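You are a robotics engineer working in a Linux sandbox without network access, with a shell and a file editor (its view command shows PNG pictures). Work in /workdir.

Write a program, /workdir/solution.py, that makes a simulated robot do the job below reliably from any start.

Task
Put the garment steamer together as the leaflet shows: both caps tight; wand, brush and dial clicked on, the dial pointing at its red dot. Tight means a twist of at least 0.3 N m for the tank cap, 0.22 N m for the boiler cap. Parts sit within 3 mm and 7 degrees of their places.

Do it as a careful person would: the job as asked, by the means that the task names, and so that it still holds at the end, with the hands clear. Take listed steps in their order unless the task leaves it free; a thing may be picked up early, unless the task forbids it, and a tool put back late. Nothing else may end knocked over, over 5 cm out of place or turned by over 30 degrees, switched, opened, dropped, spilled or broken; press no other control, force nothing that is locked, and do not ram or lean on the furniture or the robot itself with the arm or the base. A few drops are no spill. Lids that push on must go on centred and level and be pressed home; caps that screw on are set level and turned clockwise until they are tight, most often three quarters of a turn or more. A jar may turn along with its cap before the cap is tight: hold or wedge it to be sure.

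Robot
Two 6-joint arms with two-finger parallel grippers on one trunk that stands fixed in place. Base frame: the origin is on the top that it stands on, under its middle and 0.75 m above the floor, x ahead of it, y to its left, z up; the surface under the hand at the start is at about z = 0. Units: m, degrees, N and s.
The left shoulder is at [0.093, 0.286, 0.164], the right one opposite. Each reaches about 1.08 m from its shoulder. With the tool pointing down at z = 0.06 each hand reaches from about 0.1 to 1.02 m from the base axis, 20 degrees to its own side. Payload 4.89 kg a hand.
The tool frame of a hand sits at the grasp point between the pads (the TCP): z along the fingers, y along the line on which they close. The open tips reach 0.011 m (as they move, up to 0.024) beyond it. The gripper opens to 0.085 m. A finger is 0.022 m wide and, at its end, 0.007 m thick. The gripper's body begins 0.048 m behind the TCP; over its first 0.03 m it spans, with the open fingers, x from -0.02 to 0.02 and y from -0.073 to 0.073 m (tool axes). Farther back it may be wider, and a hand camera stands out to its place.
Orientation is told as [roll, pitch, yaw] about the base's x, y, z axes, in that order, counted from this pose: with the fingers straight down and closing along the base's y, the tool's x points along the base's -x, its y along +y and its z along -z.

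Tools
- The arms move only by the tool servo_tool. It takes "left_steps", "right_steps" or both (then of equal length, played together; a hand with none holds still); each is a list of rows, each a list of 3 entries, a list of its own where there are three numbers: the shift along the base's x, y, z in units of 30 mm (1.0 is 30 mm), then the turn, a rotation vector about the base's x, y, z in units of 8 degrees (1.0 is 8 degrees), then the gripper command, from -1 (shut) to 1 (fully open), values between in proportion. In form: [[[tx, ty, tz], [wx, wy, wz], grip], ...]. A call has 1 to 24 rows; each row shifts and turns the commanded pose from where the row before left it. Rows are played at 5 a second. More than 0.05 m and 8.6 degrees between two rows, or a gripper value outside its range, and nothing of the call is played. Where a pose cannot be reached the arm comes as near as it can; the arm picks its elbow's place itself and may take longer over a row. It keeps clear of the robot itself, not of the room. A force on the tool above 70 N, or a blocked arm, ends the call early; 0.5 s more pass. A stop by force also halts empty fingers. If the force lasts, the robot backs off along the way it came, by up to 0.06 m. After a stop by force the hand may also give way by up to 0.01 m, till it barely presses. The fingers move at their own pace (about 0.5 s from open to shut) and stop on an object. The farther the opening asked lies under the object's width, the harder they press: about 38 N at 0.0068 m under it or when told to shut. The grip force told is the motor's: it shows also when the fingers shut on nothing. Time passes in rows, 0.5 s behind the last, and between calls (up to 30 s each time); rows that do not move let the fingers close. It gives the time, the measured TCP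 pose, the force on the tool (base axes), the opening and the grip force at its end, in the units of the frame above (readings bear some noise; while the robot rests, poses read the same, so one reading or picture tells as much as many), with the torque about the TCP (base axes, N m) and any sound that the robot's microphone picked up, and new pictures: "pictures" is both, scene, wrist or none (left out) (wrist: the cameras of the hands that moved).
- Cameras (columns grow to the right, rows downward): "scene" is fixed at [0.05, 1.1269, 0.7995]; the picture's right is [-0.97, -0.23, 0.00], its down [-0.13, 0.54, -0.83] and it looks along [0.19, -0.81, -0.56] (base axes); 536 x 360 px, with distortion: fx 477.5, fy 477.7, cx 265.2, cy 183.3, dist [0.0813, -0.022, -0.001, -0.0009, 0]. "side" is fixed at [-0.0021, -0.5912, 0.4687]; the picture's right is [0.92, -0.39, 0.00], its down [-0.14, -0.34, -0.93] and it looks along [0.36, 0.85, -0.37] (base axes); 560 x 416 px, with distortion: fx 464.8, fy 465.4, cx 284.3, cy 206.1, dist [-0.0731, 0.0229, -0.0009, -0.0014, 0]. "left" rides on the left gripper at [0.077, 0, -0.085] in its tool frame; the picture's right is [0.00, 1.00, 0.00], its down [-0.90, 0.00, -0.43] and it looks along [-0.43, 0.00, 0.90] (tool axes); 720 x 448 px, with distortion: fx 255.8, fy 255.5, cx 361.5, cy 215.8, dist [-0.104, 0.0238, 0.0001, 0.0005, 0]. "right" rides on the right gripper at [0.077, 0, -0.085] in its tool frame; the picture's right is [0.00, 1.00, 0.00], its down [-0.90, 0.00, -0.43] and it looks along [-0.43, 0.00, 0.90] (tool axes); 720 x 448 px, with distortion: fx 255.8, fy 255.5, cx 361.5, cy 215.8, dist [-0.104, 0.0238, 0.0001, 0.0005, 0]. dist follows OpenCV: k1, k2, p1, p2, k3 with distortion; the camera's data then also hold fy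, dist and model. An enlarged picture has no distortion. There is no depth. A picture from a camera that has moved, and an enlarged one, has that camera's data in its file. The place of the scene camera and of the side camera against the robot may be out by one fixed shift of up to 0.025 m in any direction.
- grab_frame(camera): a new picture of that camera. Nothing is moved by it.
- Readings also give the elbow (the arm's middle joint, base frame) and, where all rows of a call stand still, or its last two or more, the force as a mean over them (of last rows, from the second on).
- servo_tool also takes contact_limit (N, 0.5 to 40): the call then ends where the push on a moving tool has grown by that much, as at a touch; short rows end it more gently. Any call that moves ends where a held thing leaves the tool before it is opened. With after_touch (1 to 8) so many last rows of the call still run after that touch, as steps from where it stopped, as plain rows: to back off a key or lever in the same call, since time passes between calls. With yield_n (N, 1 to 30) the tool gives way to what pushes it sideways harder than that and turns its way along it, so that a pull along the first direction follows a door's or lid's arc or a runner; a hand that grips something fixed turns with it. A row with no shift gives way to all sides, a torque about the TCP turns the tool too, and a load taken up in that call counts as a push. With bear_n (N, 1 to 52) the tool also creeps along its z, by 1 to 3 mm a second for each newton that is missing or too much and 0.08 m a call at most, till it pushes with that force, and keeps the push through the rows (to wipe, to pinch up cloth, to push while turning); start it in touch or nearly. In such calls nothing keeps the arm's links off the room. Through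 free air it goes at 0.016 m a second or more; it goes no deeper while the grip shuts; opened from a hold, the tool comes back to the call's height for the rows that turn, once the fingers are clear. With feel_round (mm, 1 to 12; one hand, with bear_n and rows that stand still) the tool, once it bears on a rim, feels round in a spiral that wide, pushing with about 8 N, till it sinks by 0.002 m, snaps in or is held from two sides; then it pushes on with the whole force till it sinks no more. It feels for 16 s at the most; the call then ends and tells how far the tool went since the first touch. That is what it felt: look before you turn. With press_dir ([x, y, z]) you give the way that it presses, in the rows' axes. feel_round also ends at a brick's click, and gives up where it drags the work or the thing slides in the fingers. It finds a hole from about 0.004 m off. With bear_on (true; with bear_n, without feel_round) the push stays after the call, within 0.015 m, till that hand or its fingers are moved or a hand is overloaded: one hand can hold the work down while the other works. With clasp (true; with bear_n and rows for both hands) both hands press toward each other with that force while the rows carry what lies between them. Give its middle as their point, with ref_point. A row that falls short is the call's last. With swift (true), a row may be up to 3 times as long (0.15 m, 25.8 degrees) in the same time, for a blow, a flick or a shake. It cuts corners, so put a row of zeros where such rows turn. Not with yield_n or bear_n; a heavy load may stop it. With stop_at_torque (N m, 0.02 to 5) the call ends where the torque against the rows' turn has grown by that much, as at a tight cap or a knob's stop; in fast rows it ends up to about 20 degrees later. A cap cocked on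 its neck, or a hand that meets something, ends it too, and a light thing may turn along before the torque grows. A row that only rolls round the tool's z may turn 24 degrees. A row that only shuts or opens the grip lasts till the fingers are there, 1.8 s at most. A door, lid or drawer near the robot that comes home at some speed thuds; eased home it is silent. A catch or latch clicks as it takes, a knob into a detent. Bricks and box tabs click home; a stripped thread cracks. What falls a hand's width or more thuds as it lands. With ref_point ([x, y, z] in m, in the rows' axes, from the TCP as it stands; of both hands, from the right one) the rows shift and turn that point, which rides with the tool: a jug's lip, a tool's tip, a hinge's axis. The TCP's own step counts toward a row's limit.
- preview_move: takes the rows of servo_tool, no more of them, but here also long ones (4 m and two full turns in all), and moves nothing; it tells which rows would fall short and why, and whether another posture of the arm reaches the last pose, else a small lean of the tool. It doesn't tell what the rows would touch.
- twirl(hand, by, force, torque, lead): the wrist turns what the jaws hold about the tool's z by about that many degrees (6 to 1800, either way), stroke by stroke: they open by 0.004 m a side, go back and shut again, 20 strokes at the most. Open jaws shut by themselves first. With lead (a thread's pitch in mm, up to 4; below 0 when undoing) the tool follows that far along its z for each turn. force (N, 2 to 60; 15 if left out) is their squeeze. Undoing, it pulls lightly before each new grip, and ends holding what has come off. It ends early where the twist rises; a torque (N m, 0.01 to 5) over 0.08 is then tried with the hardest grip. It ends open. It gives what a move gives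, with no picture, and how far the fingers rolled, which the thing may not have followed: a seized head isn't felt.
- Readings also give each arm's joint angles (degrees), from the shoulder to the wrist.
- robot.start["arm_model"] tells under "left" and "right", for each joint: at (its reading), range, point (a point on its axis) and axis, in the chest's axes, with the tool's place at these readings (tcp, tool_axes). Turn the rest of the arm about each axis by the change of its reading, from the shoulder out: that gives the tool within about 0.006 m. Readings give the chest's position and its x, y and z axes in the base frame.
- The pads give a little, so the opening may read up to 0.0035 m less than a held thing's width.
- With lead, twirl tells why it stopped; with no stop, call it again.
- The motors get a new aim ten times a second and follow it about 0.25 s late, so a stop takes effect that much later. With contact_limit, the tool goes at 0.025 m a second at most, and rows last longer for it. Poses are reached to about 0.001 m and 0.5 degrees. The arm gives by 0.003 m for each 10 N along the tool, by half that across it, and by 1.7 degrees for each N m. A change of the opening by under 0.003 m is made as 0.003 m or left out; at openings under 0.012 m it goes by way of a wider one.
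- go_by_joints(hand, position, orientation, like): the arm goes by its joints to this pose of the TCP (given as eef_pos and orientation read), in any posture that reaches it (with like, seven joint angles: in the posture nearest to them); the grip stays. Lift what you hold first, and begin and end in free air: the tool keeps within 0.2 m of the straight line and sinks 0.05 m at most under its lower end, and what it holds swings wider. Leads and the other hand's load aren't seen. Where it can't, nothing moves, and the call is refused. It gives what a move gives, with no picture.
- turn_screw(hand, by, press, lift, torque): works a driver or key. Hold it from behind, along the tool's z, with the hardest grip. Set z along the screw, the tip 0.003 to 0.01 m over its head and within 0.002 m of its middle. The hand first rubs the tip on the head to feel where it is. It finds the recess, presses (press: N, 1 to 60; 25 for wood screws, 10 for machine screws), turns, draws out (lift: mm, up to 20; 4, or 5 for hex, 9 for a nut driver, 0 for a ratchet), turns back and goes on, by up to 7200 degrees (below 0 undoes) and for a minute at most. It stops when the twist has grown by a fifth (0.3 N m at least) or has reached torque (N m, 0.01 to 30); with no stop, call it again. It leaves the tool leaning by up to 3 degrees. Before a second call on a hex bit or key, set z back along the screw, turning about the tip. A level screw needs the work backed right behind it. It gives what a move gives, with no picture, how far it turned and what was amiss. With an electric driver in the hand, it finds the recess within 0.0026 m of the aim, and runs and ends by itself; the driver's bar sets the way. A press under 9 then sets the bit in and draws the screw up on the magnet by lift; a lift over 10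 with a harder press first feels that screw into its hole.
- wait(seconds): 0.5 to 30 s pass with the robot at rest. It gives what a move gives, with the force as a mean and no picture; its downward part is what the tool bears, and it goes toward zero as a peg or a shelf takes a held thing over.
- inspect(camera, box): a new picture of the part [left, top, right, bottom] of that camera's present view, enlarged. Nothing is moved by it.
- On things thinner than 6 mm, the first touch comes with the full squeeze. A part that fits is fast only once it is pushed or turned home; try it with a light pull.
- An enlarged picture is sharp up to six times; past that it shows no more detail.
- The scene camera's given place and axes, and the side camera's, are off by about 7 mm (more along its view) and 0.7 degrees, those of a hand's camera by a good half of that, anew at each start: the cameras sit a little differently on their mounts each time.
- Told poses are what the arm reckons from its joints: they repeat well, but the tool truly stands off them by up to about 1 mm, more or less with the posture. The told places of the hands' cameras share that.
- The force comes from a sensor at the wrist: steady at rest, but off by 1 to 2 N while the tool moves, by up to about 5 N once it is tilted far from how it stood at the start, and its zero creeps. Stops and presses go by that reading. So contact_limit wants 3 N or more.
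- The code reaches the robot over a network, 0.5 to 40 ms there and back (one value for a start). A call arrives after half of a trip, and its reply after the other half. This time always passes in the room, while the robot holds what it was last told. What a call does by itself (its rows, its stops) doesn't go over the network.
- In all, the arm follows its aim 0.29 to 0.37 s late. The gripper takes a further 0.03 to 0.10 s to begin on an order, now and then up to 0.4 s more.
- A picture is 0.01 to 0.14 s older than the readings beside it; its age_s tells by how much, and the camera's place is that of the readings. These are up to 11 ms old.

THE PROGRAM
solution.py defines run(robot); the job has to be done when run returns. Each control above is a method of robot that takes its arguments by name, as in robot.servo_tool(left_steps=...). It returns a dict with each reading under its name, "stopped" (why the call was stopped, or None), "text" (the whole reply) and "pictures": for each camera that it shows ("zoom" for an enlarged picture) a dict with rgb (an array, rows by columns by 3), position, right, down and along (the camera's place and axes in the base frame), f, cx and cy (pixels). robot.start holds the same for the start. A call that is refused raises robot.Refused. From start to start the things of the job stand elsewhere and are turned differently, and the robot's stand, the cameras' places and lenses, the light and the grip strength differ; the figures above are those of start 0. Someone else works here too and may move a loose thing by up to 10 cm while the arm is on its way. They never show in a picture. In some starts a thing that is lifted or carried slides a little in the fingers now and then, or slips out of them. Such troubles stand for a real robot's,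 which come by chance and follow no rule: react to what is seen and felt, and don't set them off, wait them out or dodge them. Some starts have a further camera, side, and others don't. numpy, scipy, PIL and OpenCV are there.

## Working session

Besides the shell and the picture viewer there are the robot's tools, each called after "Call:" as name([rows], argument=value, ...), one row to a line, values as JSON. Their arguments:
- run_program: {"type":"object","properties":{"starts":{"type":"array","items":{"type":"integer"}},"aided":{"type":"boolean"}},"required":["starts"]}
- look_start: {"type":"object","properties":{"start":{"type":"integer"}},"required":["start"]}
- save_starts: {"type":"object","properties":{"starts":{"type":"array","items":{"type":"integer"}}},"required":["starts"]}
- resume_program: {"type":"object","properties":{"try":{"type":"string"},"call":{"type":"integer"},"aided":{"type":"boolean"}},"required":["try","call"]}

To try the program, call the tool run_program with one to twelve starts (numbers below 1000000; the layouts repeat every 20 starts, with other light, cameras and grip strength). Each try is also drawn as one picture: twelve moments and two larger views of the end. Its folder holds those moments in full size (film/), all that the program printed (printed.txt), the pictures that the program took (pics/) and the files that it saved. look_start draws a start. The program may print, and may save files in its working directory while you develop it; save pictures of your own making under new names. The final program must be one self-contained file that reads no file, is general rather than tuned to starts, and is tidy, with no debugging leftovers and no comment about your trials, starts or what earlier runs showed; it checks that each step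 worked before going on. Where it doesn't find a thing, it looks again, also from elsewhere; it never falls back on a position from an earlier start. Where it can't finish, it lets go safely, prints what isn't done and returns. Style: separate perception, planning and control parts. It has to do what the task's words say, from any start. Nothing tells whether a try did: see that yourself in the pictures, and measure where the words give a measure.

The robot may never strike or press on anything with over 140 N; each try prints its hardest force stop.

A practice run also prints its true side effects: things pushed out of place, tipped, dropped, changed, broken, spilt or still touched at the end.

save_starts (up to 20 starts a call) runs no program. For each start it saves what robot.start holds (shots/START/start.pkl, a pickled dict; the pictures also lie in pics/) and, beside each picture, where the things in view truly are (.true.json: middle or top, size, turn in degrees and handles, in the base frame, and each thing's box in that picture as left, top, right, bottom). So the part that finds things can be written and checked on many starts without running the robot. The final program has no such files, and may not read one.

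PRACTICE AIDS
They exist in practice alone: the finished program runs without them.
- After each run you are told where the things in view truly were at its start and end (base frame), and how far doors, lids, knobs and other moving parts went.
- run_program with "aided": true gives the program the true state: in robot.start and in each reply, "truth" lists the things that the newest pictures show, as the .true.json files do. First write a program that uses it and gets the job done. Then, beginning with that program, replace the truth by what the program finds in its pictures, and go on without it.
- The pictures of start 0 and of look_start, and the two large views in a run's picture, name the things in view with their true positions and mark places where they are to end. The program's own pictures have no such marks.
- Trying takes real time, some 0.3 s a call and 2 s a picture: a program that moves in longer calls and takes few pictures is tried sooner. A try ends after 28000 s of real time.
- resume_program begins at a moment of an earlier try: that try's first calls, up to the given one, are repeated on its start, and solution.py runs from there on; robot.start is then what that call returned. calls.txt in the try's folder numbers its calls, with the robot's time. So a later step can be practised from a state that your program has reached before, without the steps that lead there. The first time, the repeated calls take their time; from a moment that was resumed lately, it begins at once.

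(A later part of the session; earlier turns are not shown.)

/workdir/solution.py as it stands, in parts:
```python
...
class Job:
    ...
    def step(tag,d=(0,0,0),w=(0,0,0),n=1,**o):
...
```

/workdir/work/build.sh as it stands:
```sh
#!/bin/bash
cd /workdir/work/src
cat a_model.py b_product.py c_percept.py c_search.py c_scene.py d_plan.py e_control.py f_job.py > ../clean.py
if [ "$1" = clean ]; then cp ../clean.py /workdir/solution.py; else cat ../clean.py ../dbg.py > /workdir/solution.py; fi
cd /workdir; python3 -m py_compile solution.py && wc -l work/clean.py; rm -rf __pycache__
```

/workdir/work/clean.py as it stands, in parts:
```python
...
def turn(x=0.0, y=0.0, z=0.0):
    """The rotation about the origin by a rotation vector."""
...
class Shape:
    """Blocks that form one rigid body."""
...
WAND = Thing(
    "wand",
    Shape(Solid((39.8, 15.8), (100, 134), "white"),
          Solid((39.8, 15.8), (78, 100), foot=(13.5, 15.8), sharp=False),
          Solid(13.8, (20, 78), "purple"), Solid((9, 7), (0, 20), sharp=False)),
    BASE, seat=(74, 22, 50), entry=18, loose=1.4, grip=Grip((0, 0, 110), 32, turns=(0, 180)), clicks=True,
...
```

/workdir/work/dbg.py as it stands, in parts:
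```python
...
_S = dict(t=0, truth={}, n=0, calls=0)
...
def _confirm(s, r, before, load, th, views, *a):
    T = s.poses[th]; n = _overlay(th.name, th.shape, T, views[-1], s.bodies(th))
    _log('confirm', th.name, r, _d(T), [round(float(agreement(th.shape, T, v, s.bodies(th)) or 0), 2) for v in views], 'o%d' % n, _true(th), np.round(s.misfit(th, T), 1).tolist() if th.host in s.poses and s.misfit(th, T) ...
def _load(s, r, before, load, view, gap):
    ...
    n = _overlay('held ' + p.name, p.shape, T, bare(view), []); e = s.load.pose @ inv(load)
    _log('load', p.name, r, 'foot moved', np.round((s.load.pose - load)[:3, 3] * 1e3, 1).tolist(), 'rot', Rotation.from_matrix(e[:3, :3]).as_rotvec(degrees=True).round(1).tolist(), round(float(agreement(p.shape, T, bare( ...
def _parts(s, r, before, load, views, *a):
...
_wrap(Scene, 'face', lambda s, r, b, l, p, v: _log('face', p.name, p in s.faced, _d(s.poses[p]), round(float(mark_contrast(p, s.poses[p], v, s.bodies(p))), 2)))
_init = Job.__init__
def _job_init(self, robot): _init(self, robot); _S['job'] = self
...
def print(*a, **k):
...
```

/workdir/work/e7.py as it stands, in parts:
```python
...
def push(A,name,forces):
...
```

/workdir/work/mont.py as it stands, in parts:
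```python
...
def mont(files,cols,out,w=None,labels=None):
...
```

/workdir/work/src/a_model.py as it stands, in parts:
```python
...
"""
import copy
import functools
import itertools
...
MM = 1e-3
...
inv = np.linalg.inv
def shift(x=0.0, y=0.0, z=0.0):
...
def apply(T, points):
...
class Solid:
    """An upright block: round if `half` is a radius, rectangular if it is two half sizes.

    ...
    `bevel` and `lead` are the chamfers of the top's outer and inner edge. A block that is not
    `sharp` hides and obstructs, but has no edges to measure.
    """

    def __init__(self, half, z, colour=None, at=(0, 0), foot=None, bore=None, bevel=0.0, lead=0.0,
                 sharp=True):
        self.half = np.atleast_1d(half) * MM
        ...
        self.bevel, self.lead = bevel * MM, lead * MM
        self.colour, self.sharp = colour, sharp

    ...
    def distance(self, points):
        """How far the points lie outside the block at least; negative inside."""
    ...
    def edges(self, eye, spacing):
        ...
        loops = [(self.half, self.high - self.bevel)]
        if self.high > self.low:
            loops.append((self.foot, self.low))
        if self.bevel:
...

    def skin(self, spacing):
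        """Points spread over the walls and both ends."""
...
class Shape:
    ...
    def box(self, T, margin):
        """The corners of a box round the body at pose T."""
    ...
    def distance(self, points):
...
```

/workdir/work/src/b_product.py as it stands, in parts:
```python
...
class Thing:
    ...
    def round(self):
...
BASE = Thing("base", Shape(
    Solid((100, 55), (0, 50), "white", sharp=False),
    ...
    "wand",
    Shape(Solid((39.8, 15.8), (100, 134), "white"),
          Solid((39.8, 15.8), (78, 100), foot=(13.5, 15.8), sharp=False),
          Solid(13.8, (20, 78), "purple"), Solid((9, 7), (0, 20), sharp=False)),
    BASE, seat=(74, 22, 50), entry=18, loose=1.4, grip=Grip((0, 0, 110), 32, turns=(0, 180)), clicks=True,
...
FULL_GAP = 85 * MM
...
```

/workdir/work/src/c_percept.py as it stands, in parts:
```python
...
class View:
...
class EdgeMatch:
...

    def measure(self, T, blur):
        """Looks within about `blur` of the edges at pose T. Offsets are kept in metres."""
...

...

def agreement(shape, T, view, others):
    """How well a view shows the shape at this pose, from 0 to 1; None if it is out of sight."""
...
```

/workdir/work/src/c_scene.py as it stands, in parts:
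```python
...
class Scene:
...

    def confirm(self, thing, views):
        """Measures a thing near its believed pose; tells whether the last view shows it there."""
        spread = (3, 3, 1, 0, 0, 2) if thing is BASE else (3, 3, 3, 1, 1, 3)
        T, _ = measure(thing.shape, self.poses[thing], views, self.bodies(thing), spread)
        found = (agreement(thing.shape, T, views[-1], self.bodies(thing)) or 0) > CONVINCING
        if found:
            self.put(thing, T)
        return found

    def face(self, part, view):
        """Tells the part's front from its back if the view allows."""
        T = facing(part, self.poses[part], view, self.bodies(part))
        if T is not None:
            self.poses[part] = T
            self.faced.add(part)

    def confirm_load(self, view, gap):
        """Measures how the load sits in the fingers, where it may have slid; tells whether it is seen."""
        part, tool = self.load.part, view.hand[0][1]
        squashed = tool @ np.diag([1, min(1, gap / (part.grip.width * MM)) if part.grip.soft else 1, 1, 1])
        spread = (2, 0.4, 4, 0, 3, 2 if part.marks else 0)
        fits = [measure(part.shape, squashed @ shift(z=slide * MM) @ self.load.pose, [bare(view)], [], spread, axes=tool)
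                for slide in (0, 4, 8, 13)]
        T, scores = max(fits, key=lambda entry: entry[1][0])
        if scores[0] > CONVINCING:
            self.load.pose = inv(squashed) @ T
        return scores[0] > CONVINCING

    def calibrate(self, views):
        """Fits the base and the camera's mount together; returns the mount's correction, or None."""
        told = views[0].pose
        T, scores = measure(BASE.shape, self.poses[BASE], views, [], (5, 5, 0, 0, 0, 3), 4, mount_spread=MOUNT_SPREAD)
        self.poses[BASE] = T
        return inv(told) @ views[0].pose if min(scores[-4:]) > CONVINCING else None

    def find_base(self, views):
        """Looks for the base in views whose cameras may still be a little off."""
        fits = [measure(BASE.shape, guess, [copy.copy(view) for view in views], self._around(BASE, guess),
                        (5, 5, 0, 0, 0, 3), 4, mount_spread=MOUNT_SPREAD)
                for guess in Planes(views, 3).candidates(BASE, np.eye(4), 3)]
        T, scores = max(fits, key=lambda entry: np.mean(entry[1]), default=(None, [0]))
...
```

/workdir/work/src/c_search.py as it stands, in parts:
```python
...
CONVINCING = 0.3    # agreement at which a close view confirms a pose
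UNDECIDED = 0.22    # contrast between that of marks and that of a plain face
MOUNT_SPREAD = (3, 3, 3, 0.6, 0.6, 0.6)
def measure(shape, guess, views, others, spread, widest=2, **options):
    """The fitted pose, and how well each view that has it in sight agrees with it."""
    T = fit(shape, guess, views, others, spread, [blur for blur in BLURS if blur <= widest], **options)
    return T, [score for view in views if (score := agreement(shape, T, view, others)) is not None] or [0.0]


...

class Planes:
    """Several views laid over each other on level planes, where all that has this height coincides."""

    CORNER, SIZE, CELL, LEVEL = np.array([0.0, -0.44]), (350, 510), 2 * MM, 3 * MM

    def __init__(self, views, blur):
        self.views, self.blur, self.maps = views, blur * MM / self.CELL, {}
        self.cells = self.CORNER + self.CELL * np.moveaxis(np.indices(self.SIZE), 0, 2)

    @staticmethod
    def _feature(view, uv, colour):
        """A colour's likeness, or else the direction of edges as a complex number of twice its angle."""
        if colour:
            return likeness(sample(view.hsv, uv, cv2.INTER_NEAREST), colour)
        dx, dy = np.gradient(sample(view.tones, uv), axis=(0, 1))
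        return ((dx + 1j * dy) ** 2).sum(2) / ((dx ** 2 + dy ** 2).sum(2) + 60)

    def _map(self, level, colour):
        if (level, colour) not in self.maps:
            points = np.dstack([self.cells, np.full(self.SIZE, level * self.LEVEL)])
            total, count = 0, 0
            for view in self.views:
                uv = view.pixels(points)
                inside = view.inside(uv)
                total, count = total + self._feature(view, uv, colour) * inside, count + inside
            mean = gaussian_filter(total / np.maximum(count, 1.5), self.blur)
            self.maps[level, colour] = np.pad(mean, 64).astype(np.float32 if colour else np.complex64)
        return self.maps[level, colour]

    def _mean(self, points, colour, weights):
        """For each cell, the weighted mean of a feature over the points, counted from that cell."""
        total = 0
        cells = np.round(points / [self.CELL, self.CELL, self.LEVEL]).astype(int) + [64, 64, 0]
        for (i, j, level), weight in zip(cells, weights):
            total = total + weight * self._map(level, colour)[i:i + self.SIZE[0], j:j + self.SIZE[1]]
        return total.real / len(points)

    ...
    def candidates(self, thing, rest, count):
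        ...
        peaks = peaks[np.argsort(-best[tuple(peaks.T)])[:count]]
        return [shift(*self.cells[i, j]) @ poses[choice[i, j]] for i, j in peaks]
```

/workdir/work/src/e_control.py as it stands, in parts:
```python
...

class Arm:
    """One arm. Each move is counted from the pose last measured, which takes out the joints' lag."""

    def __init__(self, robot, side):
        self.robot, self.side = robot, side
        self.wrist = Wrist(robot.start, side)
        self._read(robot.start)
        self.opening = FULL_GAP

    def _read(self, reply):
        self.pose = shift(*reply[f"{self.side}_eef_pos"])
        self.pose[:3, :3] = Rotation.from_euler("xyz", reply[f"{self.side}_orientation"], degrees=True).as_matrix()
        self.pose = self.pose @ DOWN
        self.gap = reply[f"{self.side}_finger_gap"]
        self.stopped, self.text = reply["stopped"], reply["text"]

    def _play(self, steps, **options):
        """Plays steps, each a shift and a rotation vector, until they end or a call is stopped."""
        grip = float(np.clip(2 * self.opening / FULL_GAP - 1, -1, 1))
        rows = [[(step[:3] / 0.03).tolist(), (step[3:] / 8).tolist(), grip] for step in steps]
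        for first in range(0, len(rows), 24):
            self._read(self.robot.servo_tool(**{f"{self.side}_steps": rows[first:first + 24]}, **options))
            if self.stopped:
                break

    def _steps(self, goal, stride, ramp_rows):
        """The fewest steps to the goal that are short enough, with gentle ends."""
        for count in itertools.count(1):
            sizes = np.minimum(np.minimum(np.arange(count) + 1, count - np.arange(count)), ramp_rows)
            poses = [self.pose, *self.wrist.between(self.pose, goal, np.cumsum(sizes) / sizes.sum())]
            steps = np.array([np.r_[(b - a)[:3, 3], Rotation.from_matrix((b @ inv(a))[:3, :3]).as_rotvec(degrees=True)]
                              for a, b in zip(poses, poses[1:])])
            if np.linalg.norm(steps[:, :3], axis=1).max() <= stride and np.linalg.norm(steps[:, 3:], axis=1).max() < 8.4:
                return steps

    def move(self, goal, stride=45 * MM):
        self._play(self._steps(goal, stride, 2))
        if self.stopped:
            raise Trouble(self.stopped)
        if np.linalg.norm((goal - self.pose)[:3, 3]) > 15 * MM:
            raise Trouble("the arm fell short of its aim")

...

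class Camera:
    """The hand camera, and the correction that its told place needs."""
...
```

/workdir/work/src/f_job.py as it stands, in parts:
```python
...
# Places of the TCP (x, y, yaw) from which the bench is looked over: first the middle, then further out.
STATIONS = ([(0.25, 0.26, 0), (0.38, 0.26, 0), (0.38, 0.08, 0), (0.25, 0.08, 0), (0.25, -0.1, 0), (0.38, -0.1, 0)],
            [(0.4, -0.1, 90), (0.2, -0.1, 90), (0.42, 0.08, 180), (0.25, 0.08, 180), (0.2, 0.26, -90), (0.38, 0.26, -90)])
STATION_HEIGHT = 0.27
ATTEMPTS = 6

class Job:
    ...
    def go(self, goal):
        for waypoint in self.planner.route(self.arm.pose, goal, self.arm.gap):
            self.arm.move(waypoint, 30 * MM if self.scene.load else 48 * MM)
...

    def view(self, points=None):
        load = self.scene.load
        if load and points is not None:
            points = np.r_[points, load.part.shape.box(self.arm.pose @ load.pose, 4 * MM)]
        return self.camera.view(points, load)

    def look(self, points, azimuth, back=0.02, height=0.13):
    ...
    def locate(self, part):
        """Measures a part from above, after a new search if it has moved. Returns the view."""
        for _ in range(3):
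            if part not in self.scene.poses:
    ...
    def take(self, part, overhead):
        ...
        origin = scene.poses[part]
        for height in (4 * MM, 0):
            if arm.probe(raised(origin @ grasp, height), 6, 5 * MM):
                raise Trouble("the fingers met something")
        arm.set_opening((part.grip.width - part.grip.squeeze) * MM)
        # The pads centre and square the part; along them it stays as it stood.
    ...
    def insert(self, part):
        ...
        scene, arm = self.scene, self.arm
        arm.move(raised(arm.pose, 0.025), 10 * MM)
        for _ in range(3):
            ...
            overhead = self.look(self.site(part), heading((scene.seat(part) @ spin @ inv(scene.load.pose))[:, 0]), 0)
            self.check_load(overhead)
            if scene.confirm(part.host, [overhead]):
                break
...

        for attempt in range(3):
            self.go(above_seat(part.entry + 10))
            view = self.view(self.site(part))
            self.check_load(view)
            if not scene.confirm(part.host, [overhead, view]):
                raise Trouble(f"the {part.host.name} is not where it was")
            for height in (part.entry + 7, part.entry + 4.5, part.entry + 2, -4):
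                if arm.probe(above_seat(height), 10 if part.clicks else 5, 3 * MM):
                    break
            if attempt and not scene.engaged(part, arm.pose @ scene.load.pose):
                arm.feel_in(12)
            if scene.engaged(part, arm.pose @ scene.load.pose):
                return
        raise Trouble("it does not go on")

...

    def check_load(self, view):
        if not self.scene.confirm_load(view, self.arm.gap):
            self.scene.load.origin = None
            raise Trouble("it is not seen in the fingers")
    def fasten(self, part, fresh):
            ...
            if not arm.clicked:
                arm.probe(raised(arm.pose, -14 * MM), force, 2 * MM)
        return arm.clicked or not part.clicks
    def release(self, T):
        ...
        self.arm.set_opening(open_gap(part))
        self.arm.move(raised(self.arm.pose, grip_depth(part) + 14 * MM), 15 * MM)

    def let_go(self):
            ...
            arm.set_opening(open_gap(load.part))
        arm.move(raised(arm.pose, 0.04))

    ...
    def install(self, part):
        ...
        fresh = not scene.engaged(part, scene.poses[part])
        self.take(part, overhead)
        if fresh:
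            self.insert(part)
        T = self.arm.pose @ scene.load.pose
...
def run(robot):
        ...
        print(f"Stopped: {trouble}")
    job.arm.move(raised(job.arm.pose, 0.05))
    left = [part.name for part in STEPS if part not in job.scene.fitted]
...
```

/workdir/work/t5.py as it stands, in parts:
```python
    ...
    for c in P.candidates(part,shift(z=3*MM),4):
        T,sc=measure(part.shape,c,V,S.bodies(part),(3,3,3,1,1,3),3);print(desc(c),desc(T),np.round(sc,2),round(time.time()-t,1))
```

```bash
cd /workdir/work/src; python3 - <<'E'
import re
def sub(f,a,b,n=1):
    s=open(f).read(); assert s.count(a)>=1,(f,a); open(f,'w').write(s.replace(a,b) if n==0 else s.replace(a,b,n))
# model: blocks that merge into the one below
sub('a_model.py','''    `sharp` hides and obstructs, but has no edges to measure.
''','''    `sharp` hides and obstructs, but has no edges to measure; a `flush` one has none at its foot.
''')
sub('a_model.py','''                 sharp=True):''','''                 sharp=True, flush=False):''')
sub('a_model.py','self.colour, self.sharp = colour, sharp','self.colour, self.sharp, self.flush = colour, sharp, flush')
sub('a_model.py','''        if self.high > self.low:
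            loops.append''','''        if self.high > self.low and not self.flush:
            loops.append''')
sub('b_product.py','Solid((39.8, 15.8), (100, 134), "white"),','Solid((39.8, 15.8), (100, 134), "white", flush=True),')
# agreement over several views
s=open('c_percept.py').read()
i=s.index('def agreement(')
s=s[:i]+'''def agreement(shape, T, views, others):
    """How well the views show the shape at this pose, from 0 to 1; each counts by how much it sees."""
    painted = np.nonzero(shape.paint != "")[0]
    painted = painted[::len(painted) // 300 + 1]
    inner, paint = apply(T, shape.middle + 0.93 * (shape.skin[painted] - shape.middle)), shape.paint[painted]
    total, count = 0.0, 0
    for view in views:
        match = EdgeMatch(view, shape, T, others)
        if len(match.points) > 8:
            match.measure(T, 0.35 * MM)
            seen = view.sees(apply(T, shape.skin[painted]), [(shape, T), *others])
            hsv = sample(view.hsv, view.pixels(inner), cv2.INTER_NEAREST)
            colours = [likeness(hsv[seen & (paint == c)], c).mean() for c in set(paint[seen])]
            total += match.support().max(1).sum() * ramp(np.mean(colours) if colours else 1.0, 0.1, 0.6)
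            count += len(match.points)
    return total / max(count, 40)
'''
open('c_percept.py','w').write(s)
sub('c_search.py','''    """The fitted pose, and how well each view that has it in sight agrees with it."""
    T = fit(shape, guess, views, others, spread, [blur for blur in BLURS if blur <= widest], **options)
    return T, [score for view in views if (score := agreement(shape, T, view, others)) is not None] or [0.0]
''','''    """How well the views agree with the fitted pose, and that pose."""
    T = fit(shape, guess, views, others, spread, [blur for blur in BLURS if blur <= widest], **options)
    return Finding(agreement(shape, T, views, others), T)


def best_of(findings):
    return max(findings, key=lambda finding: finding.score, default=Finding(0, None))
''')
sub('c_search.py','''def measure(''','''Finding = collections.namedtuple("Finding", "score pose")


def measure(''')
sub('a_model.py','import copy\n','import collections\nimport copy\n')
s=open('c_search.py').read()
i=s.index('class Planes:');j=s.index('    def _mean(')
s=s[:i]+'''class Planes:
    """Several views laid over each other on level planes, where all that has this height coincides."""

    CORNER, SIZE, CELL, LEVEL = np.array([0.0, -0.44]), (320, 510), 2 * MM, 3 * MM

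    def __init__(self, views, blur):
        self.views, self.blur, self.maps = views, blur * MM / self.CELL, {}

    def _laid(self, view, image, height):
        """A view's image as it falls on the cells at a height; zero where the view does not reach."""
        cells = np.array([[0, self.CELL, self.CORNER[0]], [self.CELL, 0, self.CORNER[1]], [0, 0, height], [0, 0, 1]])
        lens = np.r_[np.c_[np.diag(view.focal), view.centre], [[0, 0, 1]]]
        return cv2.warpPerspective(image, lens @ inv(view.pose)[:3] @ cells, self.SIZE[::-1],
                                   flags=cv2.INTER_LINEAR | cv2.WARP_INVERSE_MAP)

    def _feature(self, view, height, colour):
        """A colour's likeness, or else the direction of edges as a complex number of twice its angle."""
        if colour:
            return likeness(self._laid(view, view.hsv, height), colour)
        tones = self._laid(view, view.tones, height)
        dx, dy = (cv2.Sobel(tones, -1, k, 1 - k, ksize=1, scale=0.5) for k in (0, 1))
        xx, yy, xy = (cv2.transform(a * b, np.ones((1, 3))) for a, b in ((dx, dx), (dy, dy), (dx, dy)))
        return (xx - yy + 2j * xy) / (xx + yy + 60)

    def _map(self, level, colour):
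        if (level, colour) not in self.maps:
            total, count = 0, 0
            for view in self.views:
                inside = self._laid(view, np.ones(view.rgb.shape[:2], np.float32), level * self.LEVEL)
                inside = cv2.erode(inside, np.ones((3, 3))) > 0.99
                total, count = total + self._feature(view, level * self.LEVEL, colour) * inside, count + inside
            mean = gaussian_filter(total / np.maximum(count, 1.5), self.blur)
            self.maps[level, colour] = np.pad(mean, 64).astype(np.float32 if colour else np.complex64)
        return self.maps[level, colour]

'''+s[j:]
s=s.replace("return [shift(*self.cells[i, j]) @ poses[choice[i, j]] for i, j in peaks]","return [shift(*self.CORNER + self.CELL * peak) @ poses[choice[tuple(peak)]] for peak in peaks]")
open('c_search.py','w').write(s)

s=open('c_scene.py').read()
i=s.index('    def confirm(self')
s=s[:i]+'''    def confirm(self, thing, views):
        """Measures a thing near its believed pose; tells whether the last view shows it there."""
        spread = (3, 3, 1, 0, 0, 2) if thing is BASE else (3, 3, 3, 1, 1, 3)
        T = measure(thing.shape, self.poses[thing], views, self.bodies(thing), spread).pose
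        found = agreement(thing.shape, T, views[-1:], self.bodies(thing)) > CONVINCING
        if found:
            self.put(thing, T)
        return found

    def face(self, part, view):
        """Tells the part's front from its back if the view allows."""
        T = facing(part, self.poses[part], view, self.bodies(part))
        if T is not None:
            self.poses[part] = T
            self.faced.add(part)

    def confirm_load(self, view, gap):
        """Tells whether the load is seen in the fingers, and notes its new pose if it has slid."""
        part, tool = self.load.part, view.hand[0][1]
        squashed = tool @ np.diag([1, min(1, gap / (part.grip.width * MM)) if part.grip.soft else 1, 1, 1])

        def measured(slide, spread, widest):
            guess = squashed @ shift(z=slide * MM) @ self.load.pose
            return measure(part.shape, guess, [bare(view)], [], spread, widest, axes=tool)

        kept = measured(0, (0.3, 0.3, 0, 0, 0, 0.3 if part.marks else 0), 0.5)
        slid = best_of(measured(slide, (2, 0.4, 4, 0, 3, 2 if part.marks else 0), 2) for slide in (0, 4, 8, 13))
        if slid.score > max(kept.score + 0.1, CONVINCING):
            self.load.pose = inv(squashed) @ slid.pose
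        return max(kept.score, slid.score) > CONVINCING

    def calibrate(self, views):
        """Fits the base and the camera's mount together; returns the mount's correction, or None."""
        told = views[0].pose
        T = measure(BASE.shape, self.poses[BASE], views, [], (5, 5, 0, 0, 0, 3), 4, mount_spread=MOUNT_SPREAD).pose
        self.poses[BASE] = T
        agreed = all(agreement(BASE.shape, T, [view], []) > CONVINCING for view in views[-4:])
        return inv(told) @ views[0].pose if agreed else None

    def find_base(self, views):
        """Looks for the base in views whose cameras may still be a little off."""
        best = best_of(measure(BASE.shape, guess, [copy.copy(view) for view in views], self._around(BASE, guess),
                               (5, 5, 0, 0, 0, 3), 4, mount_spread=MOUNT_SPREAD)
                       for guess in Planes(views, 3).candidates(BASE, np.eye(4), 3))
        if best.score > LIKELY:
            self.put(BASE, best.pose)
        return best.score > LIKELY

    def find_parts(self, views):
        """Checks each loose part's place against the views, and looks for those that are not there."""
        loose = [part for part in STEPS if part not in self.fitted and not (self.load and self.load.part is part)]
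        for part in loose:
            if part in self.poses and self._judge(part, self.poses[part], views).score < LIKELY:
                self.forget(part)
        planes = Planes(views, 1.5)
        for part in loose:
            if part not in self.poses:
                best = best_of(self._judge(part, guess, views) for guess in planes.candidates(part, shift(z=3 * MM), 4))
                if best.score > LIKELY:
                    self.poses[part] = best.pose

    def _judge(self, part, guess, views):
        """Refines a guess and rates it; a pose inside another thing counts for nothing."""
        score, T = measure(part.shape, guess, views, self.bodies(part), (3, 3, 3, 1, 1, 3), 3)
        points = apply(T, part.shape.skin)
        inside = any((other.shape.distance(apply(inv(pose), points)) < -2 * MM).mean() > 0.05
                     for other, pose in self.poses.items() if other is not part)
        return Finding(0 if inside and not self.engaged(part, T) else score, T)


def bare(view):
    """The view with the hand alone as what may hide things."""
    view = copy.copy(view)
    view.hand = view.hand[:1]
    return view
'''
open('c_scene.py','w').write(s)
sub('c_search.py','UNDECIDED =','LIKELY = 0.4        # agreement at which a find among many guesses is believed\nUNDECIDED =')

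s=open('e_control.py').read()
i=s.index('class Arm:');j=s.index('class Camera:')
s=s[:i]+'''class Arm:
    """One arm: its `pose` as measured, and its `aim`, from which the rows of a move are counted."""

    def __init__(self, robot, side):
        self.robot, self.side = robot, side
        self.wrist = Wrist(robot.start, side)
        self.opening, self.clicked = FULL_GAP, False
        self._read(robot.start)

    def _read(self, reply):
        self.pose = shift(*reply[f"{self.side}_eef_pos"])
        self.pose[:3, :3] = Rotation.from_euler("xyz", reply[f"{self.side}_orientation"], degrees=True).as_matrix()
        self.pose = self.aim = self.pose @ DOWN
        self.gap = reply[f"{self.side}_finger_gap"]
        self.stopped, self.text = reply["stopped"], reply["text"]
        self.clicked |= any(line.startswith("heard") and ("snap" in line or "click" in line)
                            for line in self.text.splitlines())

    def _call(self, control, **arguments):
        try:
            self._read(control(**arguments))
        except self.robot.Refused as refusal:
            raise Trouble(str(refusal)) from refusal

    def _play(self, steps, goal=None, **options):
        """Plays steps, each a shift and a rotation vector, until they end at `goal` or are stopped."""
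        grip = float(np.clip(2 * self.opening / FULL_GAP - 1, -1, 1))
        rows = [[(step[:3] / 0.03).tolist(), (step[3:] / 8).tolist(), grip] for step in steps]
        for first in range(0, len(rows), 24):
            self._call(self.robot.servo_tool, **{f"{self.side}_steps": rows[first:first + 24]}, **options)
            if self.stopped:
                return
        if goal is not None:
            self.aim = goal

    def _steps(self, goal, stride, ramp_rows):
        """The fewest steps to the goal that are short enough, with gentle ends."""
        for count in itertools.count(1):
            sizes = np.minimum(np.minimum(np.arange(count) + 1, count - np.arange(count)), ramp_rows)
            poses = [self.aim, *self.wrist.between(self.aim, goal, np.cumsum(sizes) / sizes.sum())]
            steps = np.array([np.r_[(b - a)[:3, 3], Rotation.from_matrix((b @ inv(a))[:3, :3]).as_rotvec(degrees=True)]
                              for a, b in zip(poses, poses[1:])])
            if np.linalg.norm(steps[:, :3], axis=1).max() <= stride and np.linalg.norm(steps[:, 3:], axis=1).max() < 8.4:
                return steps

    def move(self, goal, stride=45 * MM):
        far = np.linalg.norm((goal - self.aim)[:2, 3]) > 0.02
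        self._play(self._steps(goal, stride, 2), goal)
        if self.stopped:
            raise Trouble(self.stopped)
        if np.linalg.norm((goal - self.pose)[:3, 3]) > 15 * MM:
            raise Trouble("the arm fell short of its aim")
        if far:  # The joints' scatter averages out; a lasting offset is taken up by degrees.
            self.aim = self.wrist.between(goal, self.pose, [0.3])[0]

    def lift(self, height, stride=45 * MM):
        self.move(raised(self.aim, height), stride)

    def probe(self, goal, force, stride=4 * MM):
        """Moves until the goal is reached or something pushes back; tells whether something did."""
        self._play(self._steps(goal, stride, 1), goal, contact_limit=force)
        if self.stopped and "as much as was asked" not in self.stopped:
            raise Trouble(self.stopped)
        return bool(self.stopped)

    def feel_in(self, force):
        self._play([np.zeros(6)] * 2, bear_n=force, feel_round=4, press_dir=[0, 0, -1])

    def set_opening(self, opening):
        if abs(opening - self.opening) > MM:
            self.opening = opening
            self._play([np.zeros(6)], self.aim)

    def start_thread(self, angle):
        """Turns clockwise under a light push."""
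        self._play([np.r_[0, 0, 0, 12 * self.pose[:3, 2]]] * int(angle / 12), bear_n=6, stop_at_torque=0.15)

    def tighten(self, twist, pitch):
        """Screws on, stroke by stroke; tells whether the twist was reached."""
        self._call(self.robot.twirl, hand=self.side, by=1200, force=25, torque=twist, lead=pitch)
        self.opening = self.gap
        return "rose to the torque" in self.text


'''+s[j:]
open('e_control.py','w').write(s)

f='f_job.py'
sub(f,'STATIONS = ([(0.25, 0.26, 0), (0.38, 0.26, 0), (0.38, 0.08, 0), (0.25, 0.08, 0), (0.25, -0.1, 0), (0.38, -0.1, 0)],','STATIONS = ([(0.3, 0.26, 0), (0.4, 0.26, 0), (0.4, 0.08, 0), (0.3, 0.08, 0), (0.3, -0.1, 0), (0.4, -0.1, 0)],')
sub(f,'STATION_HEIGHT = 0.27','STATION_HEIGHT = 0.28')
sub(f,'self.planner.route(self.arm.pose, goal','self.planner.route(self.arm.aim, goal')
sub(f,'''        for height in (4 * MM, 0):
            if arm.probe(raised(origin @ grasp, height), 6, 5 * MM):
                raise Trouble("the fingers met something")
''','''        if arm.probe(origin @ grasp, 6, 5 * MM):
            raise Trouble("the fingers met something")
''')
sub(f,'arm.move(raised(arm.pose, 0.025), 10 * MM)','arm.lift(0.025, 10 * MM)')
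sub(f,'''            self.check_load(overhead)
''','''            self.check_load()
''')
sub(f,'''            view = self.view(self.site(part))
            self.check_load(view)
            if not scene.confirm(part.host, [overhead, view]):
                raise Trouble(f"the {part.host.name} is not where it was")
            for height in (part.entry + 7, part.entry + 4.5, part.entry + 2, -4):
                if arm.probe(above_seat(height), 10 if part.clicks else 5, 3 * MM):
                    break
            if attempt and not scene.engaged(part, arm.pose @ scene.load.pose):
                arm.feel_in(12)
            if scene.engaged(part, arm.pose @ scene.load.pose):
                return
''','''            self.check_load()
            if not scene.confirm(part.host, [overhead, self.view(self.site(part))]):
                raise Trouble(f"the {part.host.name} is not where it was")
            for height in (part.entry + 3, -4):
                if arm.probe(above_seat(height), 10 if part.clicks else 5, 3 * MM):
                    break
            if not scene.engaged(part, arm.pose @ scene.load.pose):
                arm.feel_in(12)
            if scene.engaged(part, arm.pose @ scene.load.pose):
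                return
            arm.move(raised(arm.aim, max(above_seat(part.entry + 10)[2, 3] - arm.aim[2, 3], 0)), 3 * MM)
''')
sub(f,'for attempt in range(3):','for _ in range(3):')
sub(f,'''    def check_load(self, view):
        if not self.scene.confirm_load(view, self.arm.gap):
''','''    def check_load(self):
        load = self.scene.load
        view = self.view(load.part.shape.box(raised(self.arm.pose, -6 * MM) @ load.pose, 8 * MM))
        if not self.scene.confirm_load(view, self.arm.gap):
''')
sub(f,'''    def view(self, points=None):
        load = self.scene.load
        if load and points is not None:
            points = np.r_[points, load.part.shape.box(self.arm.pose @ load.pose, 4 * MM)]
        return self.camera.view(points, load)
''','''    def view(self, points=None):
        return self.camera.view(points, self.scene.load)
''')
sub(f,'arm.probe(raised(arm.pose, -14 * MM), force, 2 * MM)','arm.probe(raised(arm.aim, -14 * MM), force, 2 * MM)')
sub(f,'self.arm.move(raised(self.arm.pose, grip_depth(part) + 14 * MM), 15 * MM)','self.arm.lift(grip_depth(part) + 14 * MM, 15 * MM)')
sub(f,'arm.move(raised(arm.pose, 0.04))','arm.lift(0.04)')
sub(f,'job.arm.move(raised(job.arm.pose, 0.05))','job.arm.lift(0.05)')
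sub(f,'''        self.take(part, overhead)
        if fresh:''','''        self.take(part, overhead)
        self.arm.clicked = False
        if fresh:''')
sub(f,'ATTEMPTS = 6','ATTEMPTS = 3')
f='../dbg.py'
sub(f,"[round(float(agreement(th.shape, T, v, s.bodies(th)) or 0), 2) for v in views]","[round(float(agreement(th.shape, T, [v], s.bodies(th))), 2) for v in views]")
sub(f,"round(float(agreement(p.shape, T, bare(view), []) or 0), 2),","[(round(float(f.score), 2), (1e3 * (inv(tool) @ f.pose - load)[:3, 3]).round(1).tolist(), round(float(Rotation.from_matrix((inv(tool) @ f.pose @ inv(load))[:3, :3]).as_rotvec(degrees=True)[1]), 1)) for f in (_S['m'][-5], best_of(_S['m'][-4:]))],")
sub(f,"_init = Job.__init__","""_measure = measure; _S['m'] = []
def measure(*a, **k):
    r = _measure(*a, **k); _S['m'] = _S['m'][-8:] + [r]; return r
_init = Job.__init__""")
E
cd /workdir; work/build.sh; sed -i 's/T,sc=measure/sc,T=measure/' work/t5.py; for p in wand dial "limescale trap"; do python3 work/t5.py runs/016_start21/survey001.pkl "$p"; done
```

```text
1268 work/clean.py
(428.0 -90.0 3.0 yaw -90.0 tilt 0.0) (429.2 -90.3 3.0 yaw -91.0 tilt 0.2) 0.38 0.6
(224.0 -92.0 3.0 yaw 180.0 tilt 0.0) (223.7 -91.3 3.6 yaw 179.6 tilt 1.3) 0.1 0.7
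(290.0 -238.0 3.0 yaw 0.0 tilt 0.0) (287.9 -235.9 4.8 yaw -1.1 tilt 0.9) 0.19 0.8
(236.0 -168.0 3.0 yaw 0.0 tilt 0.0) (238.7 -169.2 1.9 yaw 0.0 tilt 0.2) 0.19 0.8
(211.9 282.0 3.0 yaw 0.0 tilt 0.0) (211.5 281.6 4.1 yaw -0.4 tilt 0.1) 0.56 0.2
(359.9 -120.0 3.0 yaw 0.0 tilt 0.0) (360.4 -121.3 1.7 yaw -0.3 tilt 0.2) 0.19 0.3
(361.9 -60.0 3.0 yaw 0.0 tilt 0.0) (361.2 -57.8 5.4 yaw -0.1 tilt 0.5) 0.2 0.4
(373.9 -60.0 3.0 yaw 0.0 tilt 0.0) (373.2 -55.5 3.9 yaw -0.1 tilt 0.1) 0.2 0.5
(245.9 330.0 3.0 yaw 0.0 tilt 0.0) (245.2 327.8 4.1 yaw 0.0 tilt 0.6) 0.63 0.3
(259.9 426.0 3.0 yaw 0.0 tilt 0.0) (259.9 427.0 -0.0 yaw -0.0 tilt 0.4) 0.27 0.3
(325.9 182.0 3.0 yaw 0.0 tilt 0.0) (325.7 181.4 -0.9 yaw 0.0 tilt 0.0) 0.47 0.4
(305.9 122.0 3.0 yaw 0.0 tilt 0.0) (305.8 122.5 1.2 yaw -0.0 tilt 0.0) 0.35 0.5
```

```bash
cd /workdir; cat > /tmp/a.py <<'E'
import sys; sys.argv=['x']
exec(open('/workdir/work/t5.py').read().split("if __name__")[0])
S,V=load('runs/016_start21/survey001.pkl')
T=shift(.4292,-.0903,.003)@turn(z=-91)
ims=[]
for v in V:
    m=EdgeMatch(v,WAND.shape,T,[])
    if len(m.points)>100:
        m.measure(T,.35*MM);print(len(m.points),m.support().max(1).mean(),agreement(WAND.shape,T,[v],[]));im=overlay(WAND.shape,T,v,k=4)
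        uv=v.pixels(m.world)*4;c=uv.mean(0).astype(int);ims.append(im[max(c[1]-250,0):c[1]+250,max(c[0]-360,0):c[0]+360])
mont.mont(ims,2,'work/m.png',720)
E
python3 /tmp/a.py
```

```text
163 0.5995706127581147 0.3876169282113765
139 0.6713956814834994 0.4925170770370451
```

View /workdir/work/m.png

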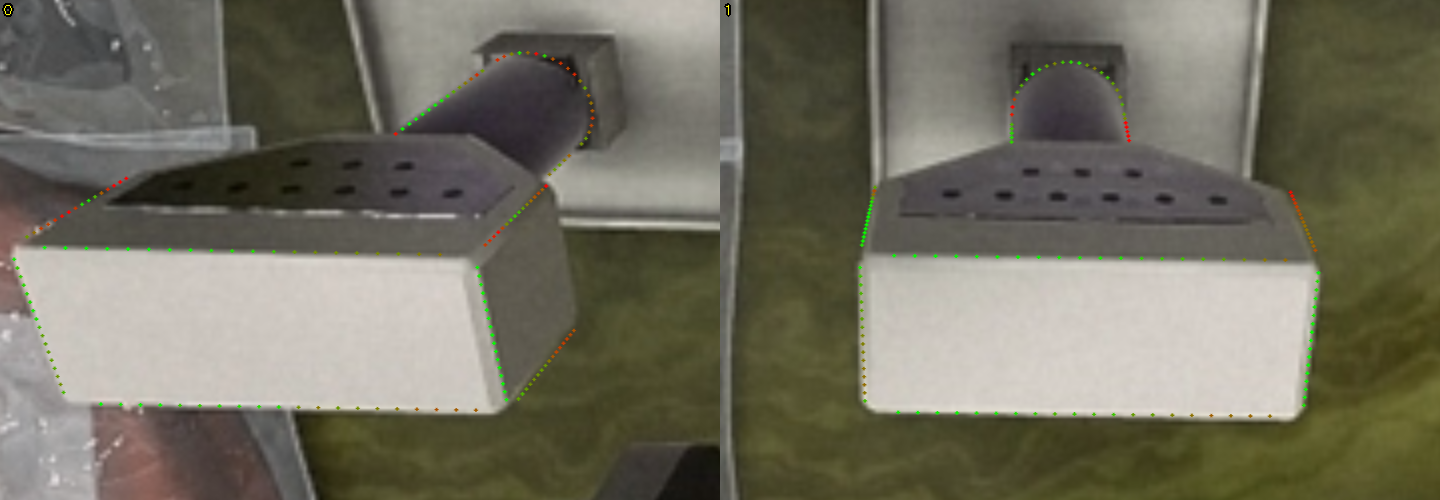

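```bash
cd /workdir; cat > /tmp/a.py <<'E'
import sys; sys.argv=['x']
exec(open('/workdir/work/t5.py').read().split("if __name__")[0])
S,V=load('runs/016_start21/survey001.pkl')
T0=shift(.4292,-.0903,.004)@turn(z=-90)
res=[]
for hx,hy,top,bev in itertools.product((39.8,40.5),(15.8,16.5),(133,134,135),(0,1.5,2.2,3)):
    sh=Shape(Solid((hx,hy),(100,top),"white",flush=True,bevel=bev),Solid((hx,hy),(78,100),foot=(13.5,hy),sharp=False),Solid(13.8,(20,78)),Solid((9,7),(0,20),sharp=False))
    sc,T=measure(sh,T0,V,[],(3,3,0,0,0,3),2);res.append((round(sc,3),hx,hy,top,bev,desc(T)))
for r in sorted(res)[::-1][:12]:print(r)
E
python3 /tmp/a.py
```

```text
(np.float64(0.616), 39.8, 15.8, 133, 0, '(429.5 -90.6 4.0 yaw -91.1 tilt 0.0)')
(np.float64(0.591), 39.8, 15.8, 134, 0, '(429.0 -90.4 4.0 yaw -91.1 tilt 0.0)')
(np.float64(0.558), 39.8, 15.8, 135, 0, '(428.7 -90.6 4.0 yaw -91.4 tilt 0.0)')
(np.float64(0.552), 39.8, 15.8, 135, 1.5, '(429.4 -90.5 4.0 yaw -91.2 tilt 0.0)')
(np.float64(0.541), 40.5, 15.8, 133, 0, '(429.6 -90.5 4.0 yaw -92.0 tilt 0.0)')
(np.float64(0.536), 39.8, 16.5, 133, 0, '(429.5 -90.6 4.0 yaw -91.2 tilt 0.0)')
(np.float64(0.527), 40.5, 15.8, 135, 0, '(428.5 -90.0 4.0 yaw -91.1 tilt 0.0)')
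(np.float64(0.527), 39.8, 15.8, 134, 1.5, '(429.9 -91.0 4.0 yaw -91.1 tilt 0.0)')
(np.float64(0.519), 39.8, 15.8, 135, 2.2, '(429.8 -90.7 4.0 yaw -91.0 tilt 0.0)')
(np.float64(0.518), 40.5, 15.8, 134, 0, '(429.0 -90.5 4.0 yaw -91.1 tilt 0.0)')
(np.float64(0.511), 39.8, 16.5, 135, 1.5, '(429.2 -90.5 4.0 yaw -91.3 tilt 0.0)')
(np.float64(0.511), 39.8, 16.5, 134, 1.5, '(429.7 -91.0 4.0 yaw -91.3 tilt 0.0)')
```

```bash
cd /workdir; sed -i 's/Solid(13.8, (20, 78), "purple")/Solid(13.8, (20, 78))/' work/src/b_product.py; work/build.sh
```

```text
1268 work/clean.py
```

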